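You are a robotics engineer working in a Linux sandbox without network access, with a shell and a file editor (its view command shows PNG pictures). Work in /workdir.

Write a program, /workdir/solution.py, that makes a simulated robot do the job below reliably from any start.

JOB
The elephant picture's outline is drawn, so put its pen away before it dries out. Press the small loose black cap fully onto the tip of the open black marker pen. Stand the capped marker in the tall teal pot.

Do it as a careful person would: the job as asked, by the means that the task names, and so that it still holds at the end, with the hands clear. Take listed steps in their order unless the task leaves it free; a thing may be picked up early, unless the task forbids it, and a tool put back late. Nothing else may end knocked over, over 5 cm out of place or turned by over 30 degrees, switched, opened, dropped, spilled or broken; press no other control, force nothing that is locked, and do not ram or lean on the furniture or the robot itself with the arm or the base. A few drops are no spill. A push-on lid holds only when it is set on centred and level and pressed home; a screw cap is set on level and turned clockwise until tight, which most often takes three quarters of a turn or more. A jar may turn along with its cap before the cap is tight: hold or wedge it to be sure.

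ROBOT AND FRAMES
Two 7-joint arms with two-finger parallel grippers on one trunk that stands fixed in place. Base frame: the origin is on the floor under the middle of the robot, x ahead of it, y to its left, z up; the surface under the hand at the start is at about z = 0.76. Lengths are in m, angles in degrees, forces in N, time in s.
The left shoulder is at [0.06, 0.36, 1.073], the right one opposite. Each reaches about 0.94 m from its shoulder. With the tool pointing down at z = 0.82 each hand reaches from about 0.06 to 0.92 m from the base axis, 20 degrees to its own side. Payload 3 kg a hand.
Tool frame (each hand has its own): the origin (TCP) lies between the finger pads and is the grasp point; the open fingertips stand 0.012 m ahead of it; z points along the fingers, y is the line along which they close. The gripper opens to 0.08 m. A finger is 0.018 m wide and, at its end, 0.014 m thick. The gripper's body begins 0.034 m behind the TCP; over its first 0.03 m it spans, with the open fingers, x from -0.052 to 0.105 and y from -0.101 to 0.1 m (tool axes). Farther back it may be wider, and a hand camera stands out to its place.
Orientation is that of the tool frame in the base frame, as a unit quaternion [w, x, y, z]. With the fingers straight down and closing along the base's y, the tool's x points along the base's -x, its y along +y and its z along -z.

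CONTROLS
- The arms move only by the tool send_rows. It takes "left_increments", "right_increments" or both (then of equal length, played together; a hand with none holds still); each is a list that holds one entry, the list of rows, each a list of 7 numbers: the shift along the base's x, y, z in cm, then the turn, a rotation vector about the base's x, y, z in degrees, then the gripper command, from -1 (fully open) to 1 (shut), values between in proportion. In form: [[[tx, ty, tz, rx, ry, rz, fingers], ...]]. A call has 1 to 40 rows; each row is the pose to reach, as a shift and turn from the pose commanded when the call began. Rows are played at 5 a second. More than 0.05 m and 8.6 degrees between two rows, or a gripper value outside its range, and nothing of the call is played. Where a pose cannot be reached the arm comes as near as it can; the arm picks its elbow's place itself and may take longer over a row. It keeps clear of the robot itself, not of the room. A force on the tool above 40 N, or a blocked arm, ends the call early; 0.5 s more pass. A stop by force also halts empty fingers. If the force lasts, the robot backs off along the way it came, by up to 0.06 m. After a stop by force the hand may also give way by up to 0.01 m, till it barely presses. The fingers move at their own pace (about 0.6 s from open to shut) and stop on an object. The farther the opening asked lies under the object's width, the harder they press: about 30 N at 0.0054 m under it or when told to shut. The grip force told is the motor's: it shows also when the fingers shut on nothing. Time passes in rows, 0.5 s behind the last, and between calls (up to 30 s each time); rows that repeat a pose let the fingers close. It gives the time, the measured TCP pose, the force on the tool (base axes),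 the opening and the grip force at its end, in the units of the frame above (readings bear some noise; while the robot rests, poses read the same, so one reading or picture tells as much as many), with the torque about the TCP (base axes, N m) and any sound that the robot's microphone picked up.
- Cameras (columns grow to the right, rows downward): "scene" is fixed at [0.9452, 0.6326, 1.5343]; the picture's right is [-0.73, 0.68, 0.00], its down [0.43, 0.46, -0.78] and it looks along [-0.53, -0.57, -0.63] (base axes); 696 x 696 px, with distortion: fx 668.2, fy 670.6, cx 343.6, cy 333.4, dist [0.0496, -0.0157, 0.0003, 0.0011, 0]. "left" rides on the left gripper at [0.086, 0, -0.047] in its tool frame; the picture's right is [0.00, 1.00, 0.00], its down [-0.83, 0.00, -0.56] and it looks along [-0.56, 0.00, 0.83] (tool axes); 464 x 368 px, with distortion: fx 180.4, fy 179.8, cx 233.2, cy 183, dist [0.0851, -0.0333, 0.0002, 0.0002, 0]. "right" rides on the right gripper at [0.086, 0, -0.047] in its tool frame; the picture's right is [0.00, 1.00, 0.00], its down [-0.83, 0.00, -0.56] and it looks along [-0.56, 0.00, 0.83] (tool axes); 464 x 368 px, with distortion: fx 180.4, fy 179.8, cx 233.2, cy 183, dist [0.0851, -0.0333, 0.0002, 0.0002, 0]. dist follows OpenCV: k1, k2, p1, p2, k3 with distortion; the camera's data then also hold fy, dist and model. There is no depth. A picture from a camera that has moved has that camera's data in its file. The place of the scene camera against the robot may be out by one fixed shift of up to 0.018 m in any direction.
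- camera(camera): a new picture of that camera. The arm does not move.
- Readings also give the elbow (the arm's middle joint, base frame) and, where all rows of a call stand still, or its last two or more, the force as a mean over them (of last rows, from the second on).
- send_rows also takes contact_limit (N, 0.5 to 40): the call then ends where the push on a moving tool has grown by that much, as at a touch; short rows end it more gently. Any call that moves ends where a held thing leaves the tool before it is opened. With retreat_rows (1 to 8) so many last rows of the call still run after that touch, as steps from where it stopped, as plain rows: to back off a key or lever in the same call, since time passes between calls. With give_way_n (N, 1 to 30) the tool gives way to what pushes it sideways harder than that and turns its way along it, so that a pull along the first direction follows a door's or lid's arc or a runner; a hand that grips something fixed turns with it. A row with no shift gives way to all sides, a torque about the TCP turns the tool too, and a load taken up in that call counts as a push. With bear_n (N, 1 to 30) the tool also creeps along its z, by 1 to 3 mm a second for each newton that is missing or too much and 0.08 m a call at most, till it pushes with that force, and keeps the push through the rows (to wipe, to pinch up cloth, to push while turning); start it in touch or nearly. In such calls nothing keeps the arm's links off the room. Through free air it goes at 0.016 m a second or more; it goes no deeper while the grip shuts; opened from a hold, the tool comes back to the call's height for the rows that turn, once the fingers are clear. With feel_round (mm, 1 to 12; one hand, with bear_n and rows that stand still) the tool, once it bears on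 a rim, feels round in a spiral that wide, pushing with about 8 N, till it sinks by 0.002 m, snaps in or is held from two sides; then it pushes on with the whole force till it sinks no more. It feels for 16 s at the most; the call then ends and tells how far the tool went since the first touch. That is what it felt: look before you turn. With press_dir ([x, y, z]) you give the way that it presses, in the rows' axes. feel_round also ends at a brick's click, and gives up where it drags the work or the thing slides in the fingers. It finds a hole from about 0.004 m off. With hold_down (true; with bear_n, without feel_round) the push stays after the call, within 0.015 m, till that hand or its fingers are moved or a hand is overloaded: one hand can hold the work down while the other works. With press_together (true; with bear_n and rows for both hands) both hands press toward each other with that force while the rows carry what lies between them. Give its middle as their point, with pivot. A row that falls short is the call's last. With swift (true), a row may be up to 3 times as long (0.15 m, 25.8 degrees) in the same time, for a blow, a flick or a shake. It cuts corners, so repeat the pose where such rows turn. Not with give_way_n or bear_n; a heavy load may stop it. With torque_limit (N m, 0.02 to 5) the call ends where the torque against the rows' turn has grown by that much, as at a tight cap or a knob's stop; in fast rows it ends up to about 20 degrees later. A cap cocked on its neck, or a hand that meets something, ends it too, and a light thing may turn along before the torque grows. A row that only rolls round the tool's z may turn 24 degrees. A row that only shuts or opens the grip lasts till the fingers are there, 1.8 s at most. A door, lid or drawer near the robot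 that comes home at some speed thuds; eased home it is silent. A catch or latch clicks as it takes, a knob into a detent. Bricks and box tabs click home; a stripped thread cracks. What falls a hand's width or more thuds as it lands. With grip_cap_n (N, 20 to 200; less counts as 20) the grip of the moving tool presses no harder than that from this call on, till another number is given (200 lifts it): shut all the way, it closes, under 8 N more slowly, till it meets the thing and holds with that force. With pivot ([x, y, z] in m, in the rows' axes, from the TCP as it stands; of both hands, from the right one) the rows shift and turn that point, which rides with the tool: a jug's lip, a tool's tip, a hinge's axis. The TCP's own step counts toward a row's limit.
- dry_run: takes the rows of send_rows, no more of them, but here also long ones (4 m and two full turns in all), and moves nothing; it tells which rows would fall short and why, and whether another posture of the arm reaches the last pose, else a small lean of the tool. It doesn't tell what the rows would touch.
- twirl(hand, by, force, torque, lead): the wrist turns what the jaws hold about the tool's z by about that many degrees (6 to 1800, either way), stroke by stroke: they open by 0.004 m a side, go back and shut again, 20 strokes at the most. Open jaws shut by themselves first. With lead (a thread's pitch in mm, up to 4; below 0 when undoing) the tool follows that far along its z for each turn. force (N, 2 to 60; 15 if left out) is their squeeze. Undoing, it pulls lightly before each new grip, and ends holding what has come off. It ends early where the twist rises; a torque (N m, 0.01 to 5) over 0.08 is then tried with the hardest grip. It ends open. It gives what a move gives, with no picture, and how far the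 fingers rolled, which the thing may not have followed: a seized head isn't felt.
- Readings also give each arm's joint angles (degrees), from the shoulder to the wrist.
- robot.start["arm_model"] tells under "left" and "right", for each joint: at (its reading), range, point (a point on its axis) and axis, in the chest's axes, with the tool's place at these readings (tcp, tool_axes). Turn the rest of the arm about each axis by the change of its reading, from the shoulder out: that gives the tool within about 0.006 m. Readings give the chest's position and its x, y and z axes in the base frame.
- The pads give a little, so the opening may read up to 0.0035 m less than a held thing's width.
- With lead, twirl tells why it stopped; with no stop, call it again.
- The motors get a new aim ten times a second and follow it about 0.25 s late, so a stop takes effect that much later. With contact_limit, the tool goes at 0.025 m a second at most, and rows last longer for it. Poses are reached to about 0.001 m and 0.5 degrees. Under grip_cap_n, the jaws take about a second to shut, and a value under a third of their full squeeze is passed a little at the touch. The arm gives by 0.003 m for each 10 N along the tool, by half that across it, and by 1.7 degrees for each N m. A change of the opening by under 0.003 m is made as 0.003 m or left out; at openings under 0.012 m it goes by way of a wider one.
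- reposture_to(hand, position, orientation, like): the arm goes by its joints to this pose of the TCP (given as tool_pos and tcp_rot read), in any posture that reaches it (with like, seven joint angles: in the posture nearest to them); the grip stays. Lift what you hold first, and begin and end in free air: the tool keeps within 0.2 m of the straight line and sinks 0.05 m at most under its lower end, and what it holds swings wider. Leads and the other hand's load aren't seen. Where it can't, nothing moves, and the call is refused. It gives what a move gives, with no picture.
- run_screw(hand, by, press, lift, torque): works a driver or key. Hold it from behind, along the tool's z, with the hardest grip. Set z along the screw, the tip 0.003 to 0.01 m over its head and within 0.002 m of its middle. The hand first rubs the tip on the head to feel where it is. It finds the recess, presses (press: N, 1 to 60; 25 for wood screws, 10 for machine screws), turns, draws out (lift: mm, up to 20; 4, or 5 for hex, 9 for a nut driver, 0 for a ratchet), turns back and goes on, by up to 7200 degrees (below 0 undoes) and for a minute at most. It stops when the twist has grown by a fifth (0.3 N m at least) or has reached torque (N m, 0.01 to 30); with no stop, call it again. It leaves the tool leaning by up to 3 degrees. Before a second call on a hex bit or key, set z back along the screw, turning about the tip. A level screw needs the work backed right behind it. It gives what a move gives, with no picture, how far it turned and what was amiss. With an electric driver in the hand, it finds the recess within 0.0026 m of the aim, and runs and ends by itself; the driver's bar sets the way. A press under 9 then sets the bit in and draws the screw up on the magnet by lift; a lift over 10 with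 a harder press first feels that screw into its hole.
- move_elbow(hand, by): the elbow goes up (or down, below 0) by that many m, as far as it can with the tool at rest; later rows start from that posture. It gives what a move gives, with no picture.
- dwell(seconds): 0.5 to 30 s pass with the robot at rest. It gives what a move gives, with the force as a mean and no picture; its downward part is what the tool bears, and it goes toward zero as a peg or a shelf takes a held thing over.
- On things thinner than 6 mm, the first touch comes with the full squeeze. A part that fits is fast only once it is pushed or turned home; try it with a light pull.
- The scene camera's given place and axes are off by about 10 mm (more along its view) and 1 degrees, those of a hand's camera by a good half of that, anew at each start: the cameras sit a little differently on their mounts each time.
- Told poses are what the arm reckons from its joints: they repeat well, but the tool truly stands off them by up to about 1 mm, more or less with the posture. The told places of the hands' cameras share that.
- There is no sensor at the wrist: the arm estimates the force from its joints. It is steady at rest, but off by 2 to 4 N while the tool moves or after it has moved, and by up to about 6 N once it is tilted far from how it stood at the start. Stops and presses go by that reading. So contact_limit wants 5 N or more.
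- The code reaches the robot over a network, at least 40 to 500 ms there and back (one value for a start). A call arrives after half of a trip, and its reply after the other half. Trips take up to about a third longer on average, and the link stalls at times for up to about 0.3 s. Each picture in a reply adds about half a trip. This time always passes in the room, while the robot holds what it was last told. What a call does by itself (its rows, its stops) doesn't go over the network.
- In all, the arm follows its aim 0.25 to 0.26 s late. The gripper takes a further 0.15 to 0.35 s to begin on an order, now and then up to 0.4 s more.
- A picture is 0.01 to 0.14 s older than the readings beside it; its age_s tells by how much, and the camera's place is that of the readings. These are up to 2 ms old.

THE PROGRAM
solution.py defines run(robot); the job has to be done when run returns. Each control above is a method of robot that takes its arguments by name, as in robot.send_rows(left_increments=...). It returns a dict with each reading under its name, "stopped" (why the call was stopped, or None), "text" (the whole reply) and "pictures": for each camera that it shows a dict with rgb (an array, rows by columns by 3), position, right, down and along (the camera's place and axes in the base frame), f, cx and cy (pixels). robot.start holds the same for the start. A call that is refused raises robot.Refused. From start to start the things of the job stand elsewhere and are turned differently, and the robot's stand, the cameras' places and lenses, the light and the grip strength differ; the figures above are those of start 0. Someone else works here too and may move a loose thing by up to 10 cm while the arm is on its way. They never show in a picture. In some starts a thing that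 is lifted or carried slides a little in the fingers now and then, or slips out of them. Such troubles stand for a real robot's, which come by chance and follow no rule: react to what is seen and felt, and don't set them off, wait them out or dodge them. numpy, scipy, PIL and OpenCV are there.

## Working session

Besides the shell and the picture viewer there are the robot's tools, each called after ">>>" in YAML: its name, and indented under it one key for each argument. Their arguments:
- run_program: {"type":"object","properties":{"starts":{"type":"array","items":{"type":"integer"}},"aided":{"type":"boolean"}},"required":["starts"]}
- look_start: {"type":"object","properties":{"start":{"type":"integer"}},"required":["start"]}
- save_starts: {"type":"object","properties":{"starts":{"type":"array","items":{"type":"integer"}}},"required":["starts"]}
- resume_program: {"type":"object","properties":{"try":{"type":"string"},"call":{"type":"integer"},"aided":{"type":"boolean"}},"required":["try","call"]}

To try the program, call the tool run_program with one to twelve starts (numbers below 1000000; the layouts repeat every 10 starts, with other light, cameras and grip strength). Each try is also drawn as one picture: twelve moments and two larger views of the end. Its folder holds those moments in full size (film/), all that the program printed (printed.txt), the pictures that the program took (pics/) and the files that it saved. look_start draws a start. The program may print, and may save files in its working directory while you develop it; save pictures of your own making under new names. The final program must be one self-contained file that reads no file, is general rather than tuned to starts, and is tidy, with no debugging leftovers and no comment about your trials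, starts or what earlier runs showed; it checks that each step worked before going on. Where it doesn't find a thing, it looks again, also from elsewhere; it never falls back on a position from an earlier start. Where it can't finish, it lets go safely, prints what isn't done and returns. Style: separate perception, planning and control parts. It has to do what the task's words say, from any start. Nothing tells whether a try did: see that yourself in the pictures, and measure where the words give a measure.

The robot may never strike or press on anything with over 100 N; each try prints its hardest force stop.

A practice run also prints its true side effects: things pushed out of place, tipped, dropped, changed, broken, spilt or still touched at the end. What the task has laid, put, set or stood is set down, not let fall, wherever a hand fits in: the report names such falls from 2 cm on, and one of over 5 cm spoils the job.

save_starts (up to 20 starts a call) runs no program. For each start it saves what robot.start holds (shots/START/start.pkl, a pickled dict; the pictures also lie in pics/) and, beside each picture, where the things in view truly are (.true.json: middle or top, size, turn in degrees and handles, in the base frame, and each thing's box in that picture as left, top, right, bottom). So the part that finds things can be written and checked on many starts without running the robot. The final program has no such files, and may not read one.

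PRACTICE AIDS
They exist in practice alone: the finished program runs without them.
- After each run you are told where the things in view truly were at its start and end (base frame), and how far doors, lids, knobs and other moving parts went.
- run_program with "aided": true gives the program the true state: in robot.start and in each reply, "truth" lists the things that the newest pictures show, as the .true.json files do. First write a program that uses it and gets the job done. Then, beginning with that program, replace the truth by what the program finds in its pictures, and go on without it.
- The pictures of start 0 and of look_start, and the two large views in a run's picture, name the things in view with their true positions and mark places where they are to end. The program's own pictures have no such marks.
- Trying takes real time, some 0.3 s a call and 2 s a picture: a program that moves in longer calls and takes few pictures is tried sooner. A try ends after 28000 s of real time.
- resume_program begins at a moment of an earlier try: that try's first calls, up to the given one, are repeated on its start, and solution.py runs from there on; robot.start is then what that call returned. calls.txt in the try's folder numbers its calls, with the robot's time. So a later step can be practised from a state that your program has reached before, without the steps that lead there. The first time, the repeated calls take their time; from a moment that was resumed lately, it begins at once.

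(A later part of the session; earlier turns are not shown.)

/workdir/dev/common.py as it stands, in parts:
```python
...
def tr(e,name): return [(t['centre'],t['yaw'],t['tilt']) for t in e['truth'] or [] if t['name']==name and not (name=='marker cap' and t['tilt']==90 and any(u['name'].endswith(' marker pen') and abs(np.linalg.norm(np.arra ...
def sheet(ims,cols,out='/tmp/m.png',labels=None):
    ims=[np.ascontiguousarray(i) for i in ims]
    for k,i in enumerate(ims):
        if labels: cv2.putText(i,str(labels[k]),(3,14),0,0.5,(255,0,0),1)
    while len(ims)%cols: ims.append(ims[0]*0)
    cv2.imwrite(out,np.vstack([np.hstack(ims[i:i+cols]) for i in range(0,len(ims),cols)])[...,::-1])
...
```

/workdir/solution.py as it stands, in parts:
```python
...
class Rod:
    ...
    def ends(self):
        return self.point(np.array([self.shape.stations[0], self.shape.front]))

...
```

>>> run_program:
  starts: [3410,3411,3412,3413,3414,3415,3416,3417,3418,3419]

```text
start 3410: the program ran to its end; ended at 157 s after 100 calls; force stops 0; side effects: none; picture: runs/050_start3410/film.png
truly, at the start (base frame, m): marker pen middle [0.743, -0.08, 0.765], turned 75.0 degrees; brush pot middle [0.413, 0.37, 0.81], turned -8.0 degrees; flat paintbrush middle [0.668, -0.304, 0.767], turned 45.0 degrees; elephant picture middle [0.731, -0.221, 0.762], turned -107.0 degrees; paint jar middle [0.757, -0.127, 0.779], turned -118.0 degrees; paint jar lid middle [0.772, -0.177, 0.77], turned -90.0 degrees; marker cap middle [0.57, -0.039, 0.781], turned -90.0 degrees; tape roll middle [0.63, -0.387, 0.763], turned 96.0 degrees; paint jar lid middle [0.879, -0.186, 0.795], turned -104.0 degrees; pencil middle [0.734, -0.392, 0.763], turned -14.0 degrees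; paint jar lid middle [0.888, -0.248, 0.795], turned -67.0 degrees; paint jar middle [0.879, -0.186, 0.779], turned -104.0 degrees; paint jar lid middle [0.897, -0.124, 0.795], turned -91.0 degrees; paint jar middle [0.888, -0.248, 0.779], turned -67.0 degrees; paint jar lid middle [0.897, -0.31, 0.795], turned -80.0 degrees; mixing cup middle [0.75, -0.445, 0.776], turned -90.0 degrees
truly, at the end (base frame, m): marker pen middle [0.427, 0.359, 0.83], turned 126.0 degrees; brush pot middle [0.413, 0.37, 0.81], turned -8.0 degrees; marker cap middle [0.438, 0.349, 0.88], turned -15.0 degrees; tape roll middle [0.63, -0.387, 0.763], turned 96.0 degrees; eraser middle [0.62, -0.5, 0.766], turned -65.0 degrees; marker cap middle [0.642, 0.484, 0.766], turned 85.0 degrees; marker cap middle [0.632, 0.51, 0.766], turned 92.0 degrees; blank board middle [0.68, 0.36, 0.762], turned -97.0 degrees; flat paintbrush middle [0.668, -0.304, 0.767], turned 45.0 degrees; blue marker pen middle [0.695, 0.48, 0.766], turned 85.0 degrees; red marker pen middle [0.685, 0.512, 0.766], turned 92.0 degrees; pencil middle [0.734, -0.392, 0.763], turned -14.0 degrees; mixing cup middle [0.75, -0.445, 0.776], turned -90.0 degrees; elephant picture middle [0.731, -0.221, 0.762], turned -107.0 degrees; dryer switch middle [0.776, -0.635, 0.81], slid to -0.0 (shut 0.0, open 0.016); rinsing glass middle [0.85, -0.455, 0.803], turned -90.0 degrees
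truly, parts that move: dryer switch slides from 0 (shut) to 16 (open) mm: -0 at the start, -0 to -0 on the way, -0 at the end
Done: the capped marker stands in the teal pot.

start 3411: the program ran to its end; ended at 143 s after 99 calls; force stops 0; side effects: none; picture: runs/050_start3411/film.png
truly, at the start (base frame, m): marker pen middle [0.743, -0.13, 0.765], turned 75.0 degrees; brush pot middle [0.516, 0.341, 0.81], turned 19.0 degrees; marker cap middle [0.57, -0.089, 0.781], turned -90.0 degrees; blank board middle [0.68, 0.31, 0.762], turned -97.0 degrees; marker cap middle [0.642, 0.434, 0.766], turned 85.0 degrees
truly, at the end (base frame, m): marker pen middle [0.529, 0.328, 0.83], turned 120.0 degrees; brush pot middle [0.516, 0.341, 0.81], turned 19.0 degrees; marker cap middle [0.539, 0.318, 0.881], turned -15.0 degrees; marker cap middle [0.632, 0.46, 0.766], turned 92.0 degrees; tape roll middle [0.63, -0.437, 0.763], turned 96.0 degrees; marker cap middle [0.642, 0.434, 0.766], turned 85.0 degrees; flat paintbrush middle [0.668, -0.354, 0.767], turned 45.0 degrees; eraser middle [0.62, -0.55, 0.766], turned -65.0 degrees; red marker pen middle [0.685, 0.462, 0.766], turned 92.0 degrees; blue marker pen middle [0.695, 0.43, 0.766], turned 85.0 degrees; blank board middle [0.68, 0.31, 0.762], turned -97.0 degrees; pencil middle [0.734, -0.442, 0.763], turned -14.0 degrees; mixing cup middle [0.75, -0.495, 0.776], turned -90.0 degrees; elephant picture middle [0.731, -0.271, 0.762], turned -107.0 degrees; paint jar lid middle [0.772, -0.227, 0.77], turned -90.0 degrees; rinsing glass middle [0.85, -0.505, 0.803], turned -90.0 degrees
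Done: the capped marker stands in the teal pot.

start 3412: the program ran to its end; ended at 204 s after 132 calls; force stops 0; side effects: none; picture: runs/050_start3412/film.png
truly, at the start (base frame, m): marker pen middle [0.793, -0.08, 0.765], turned 75.0 degrees; brush pot middle [0.527, 0.212, 0.81], turned -18.0 degrees; stick-on mirror middle [0.682, 0.118, 0.762], turned -90.0 degrees; marker cap middle [0.62, -0.039, 0.781], turned -90.0 degrees; stick-on mirror middle [0.709, 0.124, 0.762], turned -90.0 degrees; backing card middle [0.7, 0.1, 0.76], turned -78.0 degrees; stick-on mirror middle [0.691, 0.075, 0.762], turned -90.0 degrees; blank board middle [0.73, 0.36, 0.762], turned -97.0 degrees; stick-on mirror middle [0.718, 0.081, 0.762], turned -90.0 degrees; flat paintbrush middle [0.718, -0.304, 0.767], turned 45.0 degrees
truly, at the end (base frame, m): marker pen middle [0.536, 0.196, 0.83], turned 125.0 degrees; brush pot middle [0.527, 0.212, 0.81], turned -18.0 degrees; marker cap middle [0.545, 0.183, 0.88], turned 120.0 degrees; tape roll middle [0.68, -0.387, 0.763], turned 96.0 degrees; eraser middle [0.67, -0.5, 0.766], turned -65.0 degrees; marker cap middle [0.692, 0.484, 0.766], turned 85.0 degrees; marker cap middle [0.682, 0.51, 0.766], turned 92.0 degrees; blank board middle [0.73, 0.36, 0.762], turned -97.0 degrees; flat paintbrush middle [0.718, -0.304, 0.767], turned 45.0 degrees; blue marker pen middle [0.745, 0.48, 0.766], turned 85.0 degrees; red marker pen middle [0.735, 0.512, 0.766], turned 92.0 degrees; pencil middle [0.784, -0.392, 0.763], turned -14.0 degrees; mixing cup middle [0.8, -0.445, 0.776], turned -90.0 degrees; elephant picture middle [0.781, -0.221, 0.762], turned -107.0 degrees; stick-on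 mirror middle [0.682, 0.118, 0.762], turned -90.0 degrees; dryer switch middle [0.826, -0.635, 0.81], slid to -0.0 (shut 0.0, open 0.016)
truly, parts that move: dryer switch slides from 0 (shut) to 16 (open) mm: -0 at the start, -0 to -0 on the way, -0 at the end
Trying again: the cap slipped out of the fingers.
Done: the capped marker stands in the teal pot.

start 3413: the program ran to its end; ended at 162 s after 106 calls; force stops 0; side effects: none; picture: runs/050_start3413/film.png
truly, at the start (base frame, m): marker pen middle [0.743, -0.13, 0.765], turned 75.0 degrees; brush pot middle [0.514, 0.216, 0.81], turned -124.0 degrees; marker cap middle [0.57, -0.089, 0.781], turned -90.0 degrees; paint jar middle [0.757, -0.177, 0.779], turned -118.0 degrees; stick-on mirror middle [0.632, 0.068, 0.762], turned -90.0 degrees; blank board middle [0.68, 0.31, 0.762], turned -97.0 degrees; elephant picture middle [0.731, -0.271, 0.762], turned -107.0 degrees; paint jar lid middle [0.772, -0.227, 0.77], turned -90.0 degrees; flat paintbrush middle [0.668, -0.354, 0.767], turned 45.0 degrees; stick-on mirror middle [0.659, 0.074, 0.762], turned -90.0 degrees; backing card middle [0.65, 0.05, 0.76], turned -78.0 degrees; stick-on mirror middle [0.641, 0.025, 0.762], turned -90.0 degrees; marker cap middle [0.642, 0.434, 0.766], turned 85.0 degrees; stick-on mirror middle [0.668, 0.031, 0.762], turned -90.0 degrees; paint jar lid middle [0.879, -0.236, 0.795], turned -104.0 degrees
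truly, at the end (base frame, m): marker pen middle [0.524, 0.201, 0.83], turned 105.0 degrees; brush pot middle [0.514, 0.216, 0.81], turned -124.0 degrees; marker cap middle [0.531, 0.188, 0.88], turned -32.0 degrees; marker cap middle [0.632, 0.46, 0.766], turned 92.0 degrees; tape roll middle [0.63, -0.437, 0.763], turned 96.0 degrees; marker cap middle [0.642, 0.434, 0.766], turned 85.0 degrees; flat paintbrush middle [0.668, -0.354, 0.767], turned 45.0 degrees; eraser middle [0.62, -0.55, 0.766], turned -65.0 degrees; red marker pen middle [0.685, 0.462, 0.766], turned 92.0 degrees; blue marker pen middle [0.695, 0.43, 0.766], turned 85.0 degrees; blank board middle [0.68, 0.31, 0.762], turned -97.0 degrees; pencil middle [0.734, -0.442, 0.763], turned -14.0 degrees; mixing cup middle [0.75, -0.495, 0.776], turned -90.0 degrees; elephant picture middle [0.731, -0.271, 0.762], turned -107.0 degrees; paint jar lid middle [0.772, -0.227, 0.77], turned -90.0 degrees; rinsing glass middle [0.85, -0.505, 0.803], turned -90.0 degrees
Done: the capped marker stands in the teal pot.

start 3414: the program ran to its end; ended at 155 s after 98 calls; force stops 0; side effects: none; picture: runs/050_start3414/film.png
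truly, at the start (base frame, m): marker pen middle [0.693, -0.179, 0.765], turned 75.0 degrees; brush pot middle [0.318, 0.023, 0.81], turned 59.0 degrees; flat paintbrush middle [0.618, -0.403, 0.767], turned 45.0 degrees; tape roll middle [0.58, -0.487, 0.763], turned 96.0 degrees; stick-on mirror middle [0.582, 0.019, 0.762], turned -90.0 degrees; elephant picture middle [0.681, -0.321, 0.762], turned -107.0 degrees; marker cap middle [0.52, -0.139, 0.781], turned -90.0 degrees; stick-on mirror middle [0.591, -0.024, 0.762], turned -90.0 degrees; backing card middle [0.6, 0.0, 0.76], turned -78.0 degrees; stick-on mirror middle [0.609, 0.024, 0.762], turned -90.0 degrees; pencil middle [0.684, -0.492, 0.763], turned -14.0 degrees; stick-on mirror middle [0.618, -0.019, 0.762], turned -90.0 degrees; paint jar lid middle [0.722, -0.277, 0.77], turned -90.0 degrees; eraser middle [0.57, -0.6, 0.766], turned -65.0 degrees; paint jar middle [0.708, -0.227, 0.779], turned -118.0 degrees; mixing cup middle [0.7, -0.545, 0.776], turned -90.0 degrees
truly, at the end (base frame, m): marker pen middle [0.317, 0.005, 0.83], turned 72.0 degrees; brush pot middle [0.318, 0.023, 0.81], turned 59.0 degrees; marker cap middle [0.582, 0.41, 0.766], turned 92.0 degrees; marker cap middle [0.592, 0.384, 0.766], turned 85.0 degrees; tape roll middle [0.58, -0.487, 0.763], turned 96.0 degrees; flat paintbrush middle [0.618, -0.403, 0.767], turned 45.0 degrees; red marker pen middle [0.635, 0.412, 0.766], turned 92.0 degrees; blue marker pen middle [0.645, 0.38, 0.766], turned 85.0 degrees; pencil middle [0.684, -0.492, 0.763], turned -14.0 degrees; eraser middle [0.57, -0.6, 0.766], turned -65.0 degrees; elephant picture middle [0.681, -0.321, 0.762], turned -107.0 degrees; blank board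 middle [0.63, 0.26, 0.762], turned -97.0 degrees; mixing cup middle [0.7, -0.545, 0.776], turned -90.0 degrees; paint jar lid middle [0.722, -0.277, 0.77], turned -90.0 degrees; paint jar middle [0.708, -0.227, 0.779], turned -118.0 degrees; rinsing glass middle [0.8, -0.555, 0.803], turned -90.0 degrees
Done: the capped marker stands in the teal pot.

start 3415: the program ran to its end; ended at 176 s after 95 calls; force stops 0; side effects: none; picture: runs/050_start3415/film.png
truly, at the start (base frame, m): marker pen middle [0.743, -0.08, 0.765], turned 75.0 degrees; brush pot middle [0.495, 0.188, 0.81], turned 116.0 degrees; marker cap middle [0.57, -0.039, 0.781], turned -90.0 degrees; flat paintbrush middle [0.668, -0.304, 0.767], turned 45.0 degrees; elephant picture middle [0.731, -0.221, 0.762], turned -107.0 degrees; paint jar middle [0.757, -0.127, 0.779], turned -118.0 degrees; paint jar lid middle [0.772, -0.177, 0.77], turned -90.0 degrees; tape roll middle [0.63, -0.387, 0.763], turned 96.0 degrees; stick-on mirror middle [0.641, 0.075, 0.762], turned -90.0 degrees; stick-on mirror middle [0.632, 0.118, 0.762], turned -90.0 degrees; pencil middle [0.734, -0.392, 0.763], turned -14.0 degrees; stick-on mirror middle [0.668, 0.081, 0.762], turned -90.0 degrees; stick-on mirror middle [0.659, 0.124, 0.762], turned -90.0 degrees; backing card middle [0.65, 0.1, 0.76], turned -78.0 degrees; paint jar lid middle [0.879, -0.186, 0.795], turned -104.0 degrees; blank board middle [0.68, 0.36, 0.762], turned -97.0 degrees
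truly, at the end (base frame, m): marker pen middle [0.504, 0.172, 0.83], turned 101.0 degrees; brush pot middle [0.495, 0.188, 0.81], turned 116.0 degrees; tape roll middle [0.63, -0.387, 0.763], turned 96.0 degrees; eraser middle [0.62, -0.5, 0.766], turned -65.0 degrees; marker cap middle [0.642, 0.484, 0.766], turned 85.0 degrees; marker cap middle [0.632, 0.51, 0.766], turned 92.0 degrees; marker cap middle [0.511, 0.159, 0.881], turned -38.0 degrees; blank board middle [0.68, 0.36, 0.762], turned -97.0 degrees; flat paintbrush middle [0.668, -0.304, 0.767], turned 45.0 degrees; blue marker pen middle [0.695, 0.48, 0.766], turned 85.0 degrees; red marker pen middle [0.685, 0.512, 0.766], turned 92.0 degrees; pencil middle [0.734, -0.392, 0.763], turned -14.0 degrees; mixing cup middle [0.75, -0.445, 0.776], turned -90.0 degrees; elephant picture middle [0.731, -0.221, 0.762], turned -107.0 degrees; dryer switch middle [0.776, -0.635, 0.81], slid to -0.0 (shut 0.0, open 0.016); rinsing glass middle [0.85, -0.455, 0.803], turned -90.0 degrees
truly, parts that move: dryer switch slides from 0 (shut) to 16 (open) mm: -0 at the start, -0 to -0 on the way, -0 at the end
Done: the capped marker stands in the teal pot.

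start 3416: the program ran to its end; ended at 159 s after 99 calls; force stops 0; side effects: none; picture: runs/050_start3416/film.png
truly, at the start (base frame, m): marker pen middle [0.693, -0.13, 0.765], turned 75.0 degrees; brush pot middle [0.423, 0.087, 0.81], turned 177.0 degrees; flat paintbrush middle [0.618, -0.354, 0.767], turned 45.0 degrees; tape roll middle [0.58, -0.437, 0.763], turned 96.0 degrees; elephant picture middle [0.681, -0.271, 0.762], turned -107.0 degrees; marker cap middle [0.52, -0.089, 0.781], turned -90.0 degrees; pencil middle [0.684, -0.442, 0.763], turned -14.0 degrees; paint jar middle [0.707, -0.177, 0.779], turned -118.0 degrees; paint jar lid middle [0.722, -0.227, 0.77], turned -90.0 degrees; eraser middle [0.57, -0.55, 0.766], turned -65.0 degrees; mixing cup middle [0.7, -0.495, 0.776], turned -90.0 degrees; stick-on mirror middle [0.582, 0.068, 0.762], turned -90.0 degrees; stick-on mirror middle [0.609, 0.074, 0.762], turned -90.0 degrees; backing card middle [0.6, 0.05, 0.76], turned -78.0 degrees; stick-on mirror middle [0.591, 0.025, 0.762], turned -90.0 degrees; stick-on mirror middle [0.618, 0.031, 0.762], turned -90.0 degrees
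truly, at the end (base frame, m): marker pen middle [0.427, 0.069, 0.83], turned 88.0 degrees; brush pot middle [0.423, 0.087, 0.81], turned 177.0 degrees; marker cap middle [0.592, 0.434, 0.766], turned 85.0 degrees; marker cap middle [0.582, 0.46, 0.766], turned 92.0 degrees; tape roll middle [0.58, -0.437, 0.763], turned 96.0 degrees; flat paintbrush middle [0.618, -0.354, 0.767], turned 45.0 degrees; red marker pen middle [0.635, 0.462, 0.766], turned 92.0 degrees; blue marker pen middle [0.645, 0.43, 0.766], turned 85.0 degrees; eraser middle [0.57, -0.55, 0.766], turned -65.0 degrees; blank board middle [0.63, 0.31, 0.762], turned -97.0 degrees; pencil middle [0.684, -0.442, 0.763], turned -14.0 degrees; mixing cup middle [0.7, -0.495, 0.776], turned -90.0 degrees; elephant picture middle [0.681, -0.271, 0.762], turned -107.0 degrees; rinsing glass middle [0.8, -0.505, 0.803], turned -90.0 degrees; paint jar lid middle [0.722, -0.227, 0.77], turned -90.0 degrees; paint jar middle [0.707, -0.177, 0.779], turned -118.0 degrees
Done: the capped marker stands in the teal pot.

start 3417: the program ran to its end; ended at 155 s after 112 calls; force stops 0; side effects: none; picture: runs/050_start3417/film.png
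truly, at the start (base frame, m): marker pen middle [0.793, -0.079, 0.765], turned 75.0 degrees; brush pot middle [0.458, 0.314, 0.81], turned 173.0 degrees; marker cap middle [0.62, -0.039, 0.781], turned -90.0 degrees; paint jar middle [0.808, -0.127, 0.779], turned -118.0 degrees; elephant picture middle [0.781, -0.221, 0.762], turned -107.0 degrees; flat paintbrush middle [0.718, -0.303, 0.767], turned 45.0 degrees; paint jar lid middle [0.822, -0.177, 0.77], turned -90.0 degrees; stick-on mirror middle [0.691, 0.076, 0.762], turned -90.0 degrees; stick-on mirror middle [0.718, 0.081, 0.762], turned -90.0 degrees; tape roll middle [0.68, -0.387, 0.763], turned 96.0 degrees; backing card middle [0.7, 0.1, 0.76], turned -78.0 degrees; stick-on mirror middle [0.682, 0.119, 0.762], turned -90.0 degrees; paint jar lid middle [0.929, -0.186, 0.795], turned -104.0 degrees; stick-on mirror middle [0.709, 0.124, 0.762], turned -90.0 degrees; pencil middle [0.784, -0.392, 0.763], turned -14.0 degrees; paint jar lid middle [0.947, -0.124, 0.795], turned -91.0 degrees
truly, at the end (base frame, m): marker pen middle [0.47, 0.301, 0.83], turned 119.0 degrees; brush pot middle [0.458, 0.314, 0.81], turned 173.0 degrees; marker cap middle [0.479, 0.289, 0.88], turned -22.0 degrees; tape roll middle [0.68, -0.387, 0.763], turned 96.0 degrees; eraser middle [0.67, -0.5, 0.766], turned -65.0 degrees; marker cap middle [0.692, 0.484, 0.766], turned 85.0 degrees; marker cap middle [0.682, 0.51, 0.766], turned 92.0 degrees; blank board middle [0.73, 0.36, 0.762], turned -97.0 degrees; flat paintbrush middle [0.718, -0.303, 0.767], turned 45.0 degrees; blue marker pen middle [0.745, 0.48, 0.766], turned 85.0 degrees; red marker pen middle [0.735, 0.512, 0.766], turned 92.0 degrees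; pencil middle [0.784, -0.392, 0.763], turned -14.0 degrees; mixing cup middle [0.8, -0.445, 0.776], turned -90.0 degrees; elephant picture middle [0.781, -0.221, 0.762], turned -107.0 degrees; stick-on mirror middle [0.682, 0.119, 0.762], turned -90.0 degrees; dryer switch middle [0.826, -0.635, 0.81], slid to -0.0 (shut 0.0, open 0.016)
truly, parts that move: dryer switch slides from 0 (shut) to 16 (open) mm: -0 at the start, -0 to -0 on the way, -0 at the end
Trying again: the cap slipped out of the fingers.
Done: the capped marker stands in the teal pot.

start 3418: the program ran to its end; ended at 155 s after 93 calls; force stops 0; side effects: none; picture: runs/050_start3418/film.png
truly, at the start (base frame, m): marker pen middle [0.693, -0.18, 0.765], turned 75.0 degrees; brush pot middle [0.406, 0.256, 0.81], turned 4.0 degrees; blank board middle [0.63, 0.26, 0.762], turned -97.0 degrees; stick-on mirror middle [0.609, 0.024, 0.762], turned -90.0 degrees; stick-on mirror middle [0.582, 0.018, 0.762], turned -90.0 degrees; blue marker pen middle [0.645, 0.38, 0.766], turned 85.0 degrees; marker cap middle [0.52, -0.139, 0.781], turned -90.0 degrees; flower picture middle [0.775, 0.045, 0.762], turned -84.0 degrees; painting turntable middle [0.9, 0.28, 0.813], turned to 0.0 degrees (shut 0.0, open 360.0); backing card middle [0.6, 0.0, 0.76], turned -78.0 degrees; marker cap middle [0.592, 0.384, 0.766], turned 85.0 degrees; stick-on mirror middle [0.618, -0.019, 0.762], turned -90.0 degrees; red marker pen middle [0.635, 0.412, 0.766], turned 92.0 degrees; stick-on mirror middle [0.591, -0.025, 0.762], turned -90.0 degrees; marker cap middle [0.582, 0.41, 0.766], turned 92.0 degrees; paint jar middle [0.707, -0.227, 0.779], turned -118.0 degrees
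truly, at the end (base frame, m): marker pen middle [0.417, 0.242, 0.83], turned 111.0 degrees; brush pot middle [0.406, 0.256, 0.81], turned 4.0 degrees; marker cap middle [0.425, 0.229, 0.88], turned -37.0 degrees; marker cap middle [0.582, 0.41, 0.766], turned 92.0 degrees; marker cap middle [0.592, 0.384, 0.766], turned 85.0 degrees; tape roll middle [0.58, -0.487, 0.763], turned 96.0 degrees; flat paintbrush middle [0.618, -0.404, 0.767], turned 45.0 degrees; red marker pen middle [0.635, 0.412, 0.766], turned 92.0 degrees; blue marker pen middle [0.645, 0.38, 0.766], turned 85.0 degrees; pencil middle [0.684, -0.492, 0.763], turned -14.0 degrees; eraser middle [0.57, -0.6, 0.766], turned -65.0 degrees; elephant picture middle [0.681, -0.321, 0.762], turned -107.0 degrees; blank board middle [0.63, 0.26, 0.762], turned -97.0 degrees; mixing cup middle [0.7, -0.545, 0.776], turned -90.0 degrees; paint jar lid middle [0.722, -0.277, 0.77], turned -90.0 degrees; paint jar middle [0.707, -0.227, 0.779], turned -118.0 degrees
truly, parts that move: painting turntable turns from 0 (shut) to 360 (open) degrees: 0 at the start, 0 to 0 on the way, 0 at the end
Done: the capped marker stands in the teal pot.

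start 3419: the program ran to its end; ended at 169 s after 102 calls; force stops 0; side effects: none; picture: runs/050_start3419/film.png
truly, at the start (base frame, m): marker pen middle [0.793, -0.18, 0.765], turned 75.0 degrees; brush pot middle [0.497, 0.032, 0.81], turned -135.0 degrees; blank board middle [0.73, 0.26, 0.762], turned -97.0 degrees; stick-on mirror middle [0.709, 0.024, 0.762], turned -90.0 degrees; stick-on mirror middle [0.682, 0.018, 0.762], turned -90.0 degrees; backing card middle [0.7, 0.0, 0.76], turned -78.0 degrees; stick-on mirror middle [0.718, -0.019, 0.762], turned -90.0 degrees; stick-on mirror middle [0.691, -0.025, 0.762], turned -90.0 degrees; marker cap middle [0.692, 0.384, 0.766], turned 85.0 degrees; blue marker pen middle [0.745, 0.38, 0.766], turned 85.0 degrees; marker cap middle [0.682, 0.41, 0.766], turned 92.0 degrees; marker cap middle [0.62, -0.139, 0.781], turned -90.0 degrees; flower picture middle [0.875, 0.045, 0.762], turned -84.0 degrees; red marker pen middle [0.735, 0.412, 0.766], turned 92.0 degrees
truly, at the end (base frame, m): marker pen middle [0.503, 0.014, 0.83], turned 87.0 degrees; brush pot middle [0.497, 0.032, 0.81], turned -135.0 degrees; marker cap middle [0.682, 0.41, 0.766], turned 92.0 degrees; marker cap middle [0.692, 0.384, 0.766], turned 85.0 degrees; tape roll middle [0.68, -0.487, 0.763], turned 96.0 degrees; flat paintbrush middle [0.718, -0.404, 0.767], turned 45.0 degrees; red marker pen middle [0.735, 0.412, 0.766], turned 92.0 degrees; eraser middle [0.67, -0.6, 0.766], turned -65.0 degrees; blue marker pen middle [0.745, 0.38, 0.766], turned 85.0 degrees; blank board middle [0.73, 0.26, 0.762], turned -97.0 degrees; pencil middle [0.784, -0.492, 0.763], turned -14.0 degrees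; elephant picture middle [0.781, -0.321, 0.762], turned -107.0 degrees; mixing cup middle [0.8, -0.545, 0.776], turned -90.0 degrees; paint jar lid middle [0.822, -0.277, 0.77], turned -90.0 degrees; paint jar middle [0.807, -0.227, 0.779], turned -118.0 degrees; marker cap middle [0.506, 0.001, 0.881], turned -53.0 degrees
Done: the capped marker stands in the teal pot.
```

```bash
cd /workdir && md5sum solution.py runs/050_start3410/solution.py && ls runs/050_start3414/pics | tail -4 && cat > dev/ends.py <<'E'
# crop of the last left-hand picture of each try: ends.py RUNPREFIX...
import sys,glob,cv2,numpy as np
ims=[]
for pat in sys.argv[1:]:
    for r in sorted(glob.glob(f'/workdir/runs/{pat}*')):
        f=sorted(glob.glob(r+'/pics/*left.png'))[-1]
        im=cv2.resize(cv2.imread(f)[110:290,150:320],None,fx=1.7,fy=1.7,interpolation=cv2.INTER_CUBIC)
        cv2.putText(im,r.split('start')[-1],(3,16),0,0.6,(0,0,255),2); ims.append(im)
while len(ims)%5: ims.append(ims[0]*0)
cv2.imwrite('/tmp/m.png',np.vstack([np.hstack(ims[i:i+5]) for i in range(0,len(ims),5)]))
E
python3 dev/ends.py 050
```

```text
6e721cb839d0eef3fa6ab094978f7e2c  solution.py
6e721cb839d0eef3fa6ab094978f7e2c  runs/050_start3410/solution.py
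116_left.json
116_left.png
118_left.json
118_left.png
```

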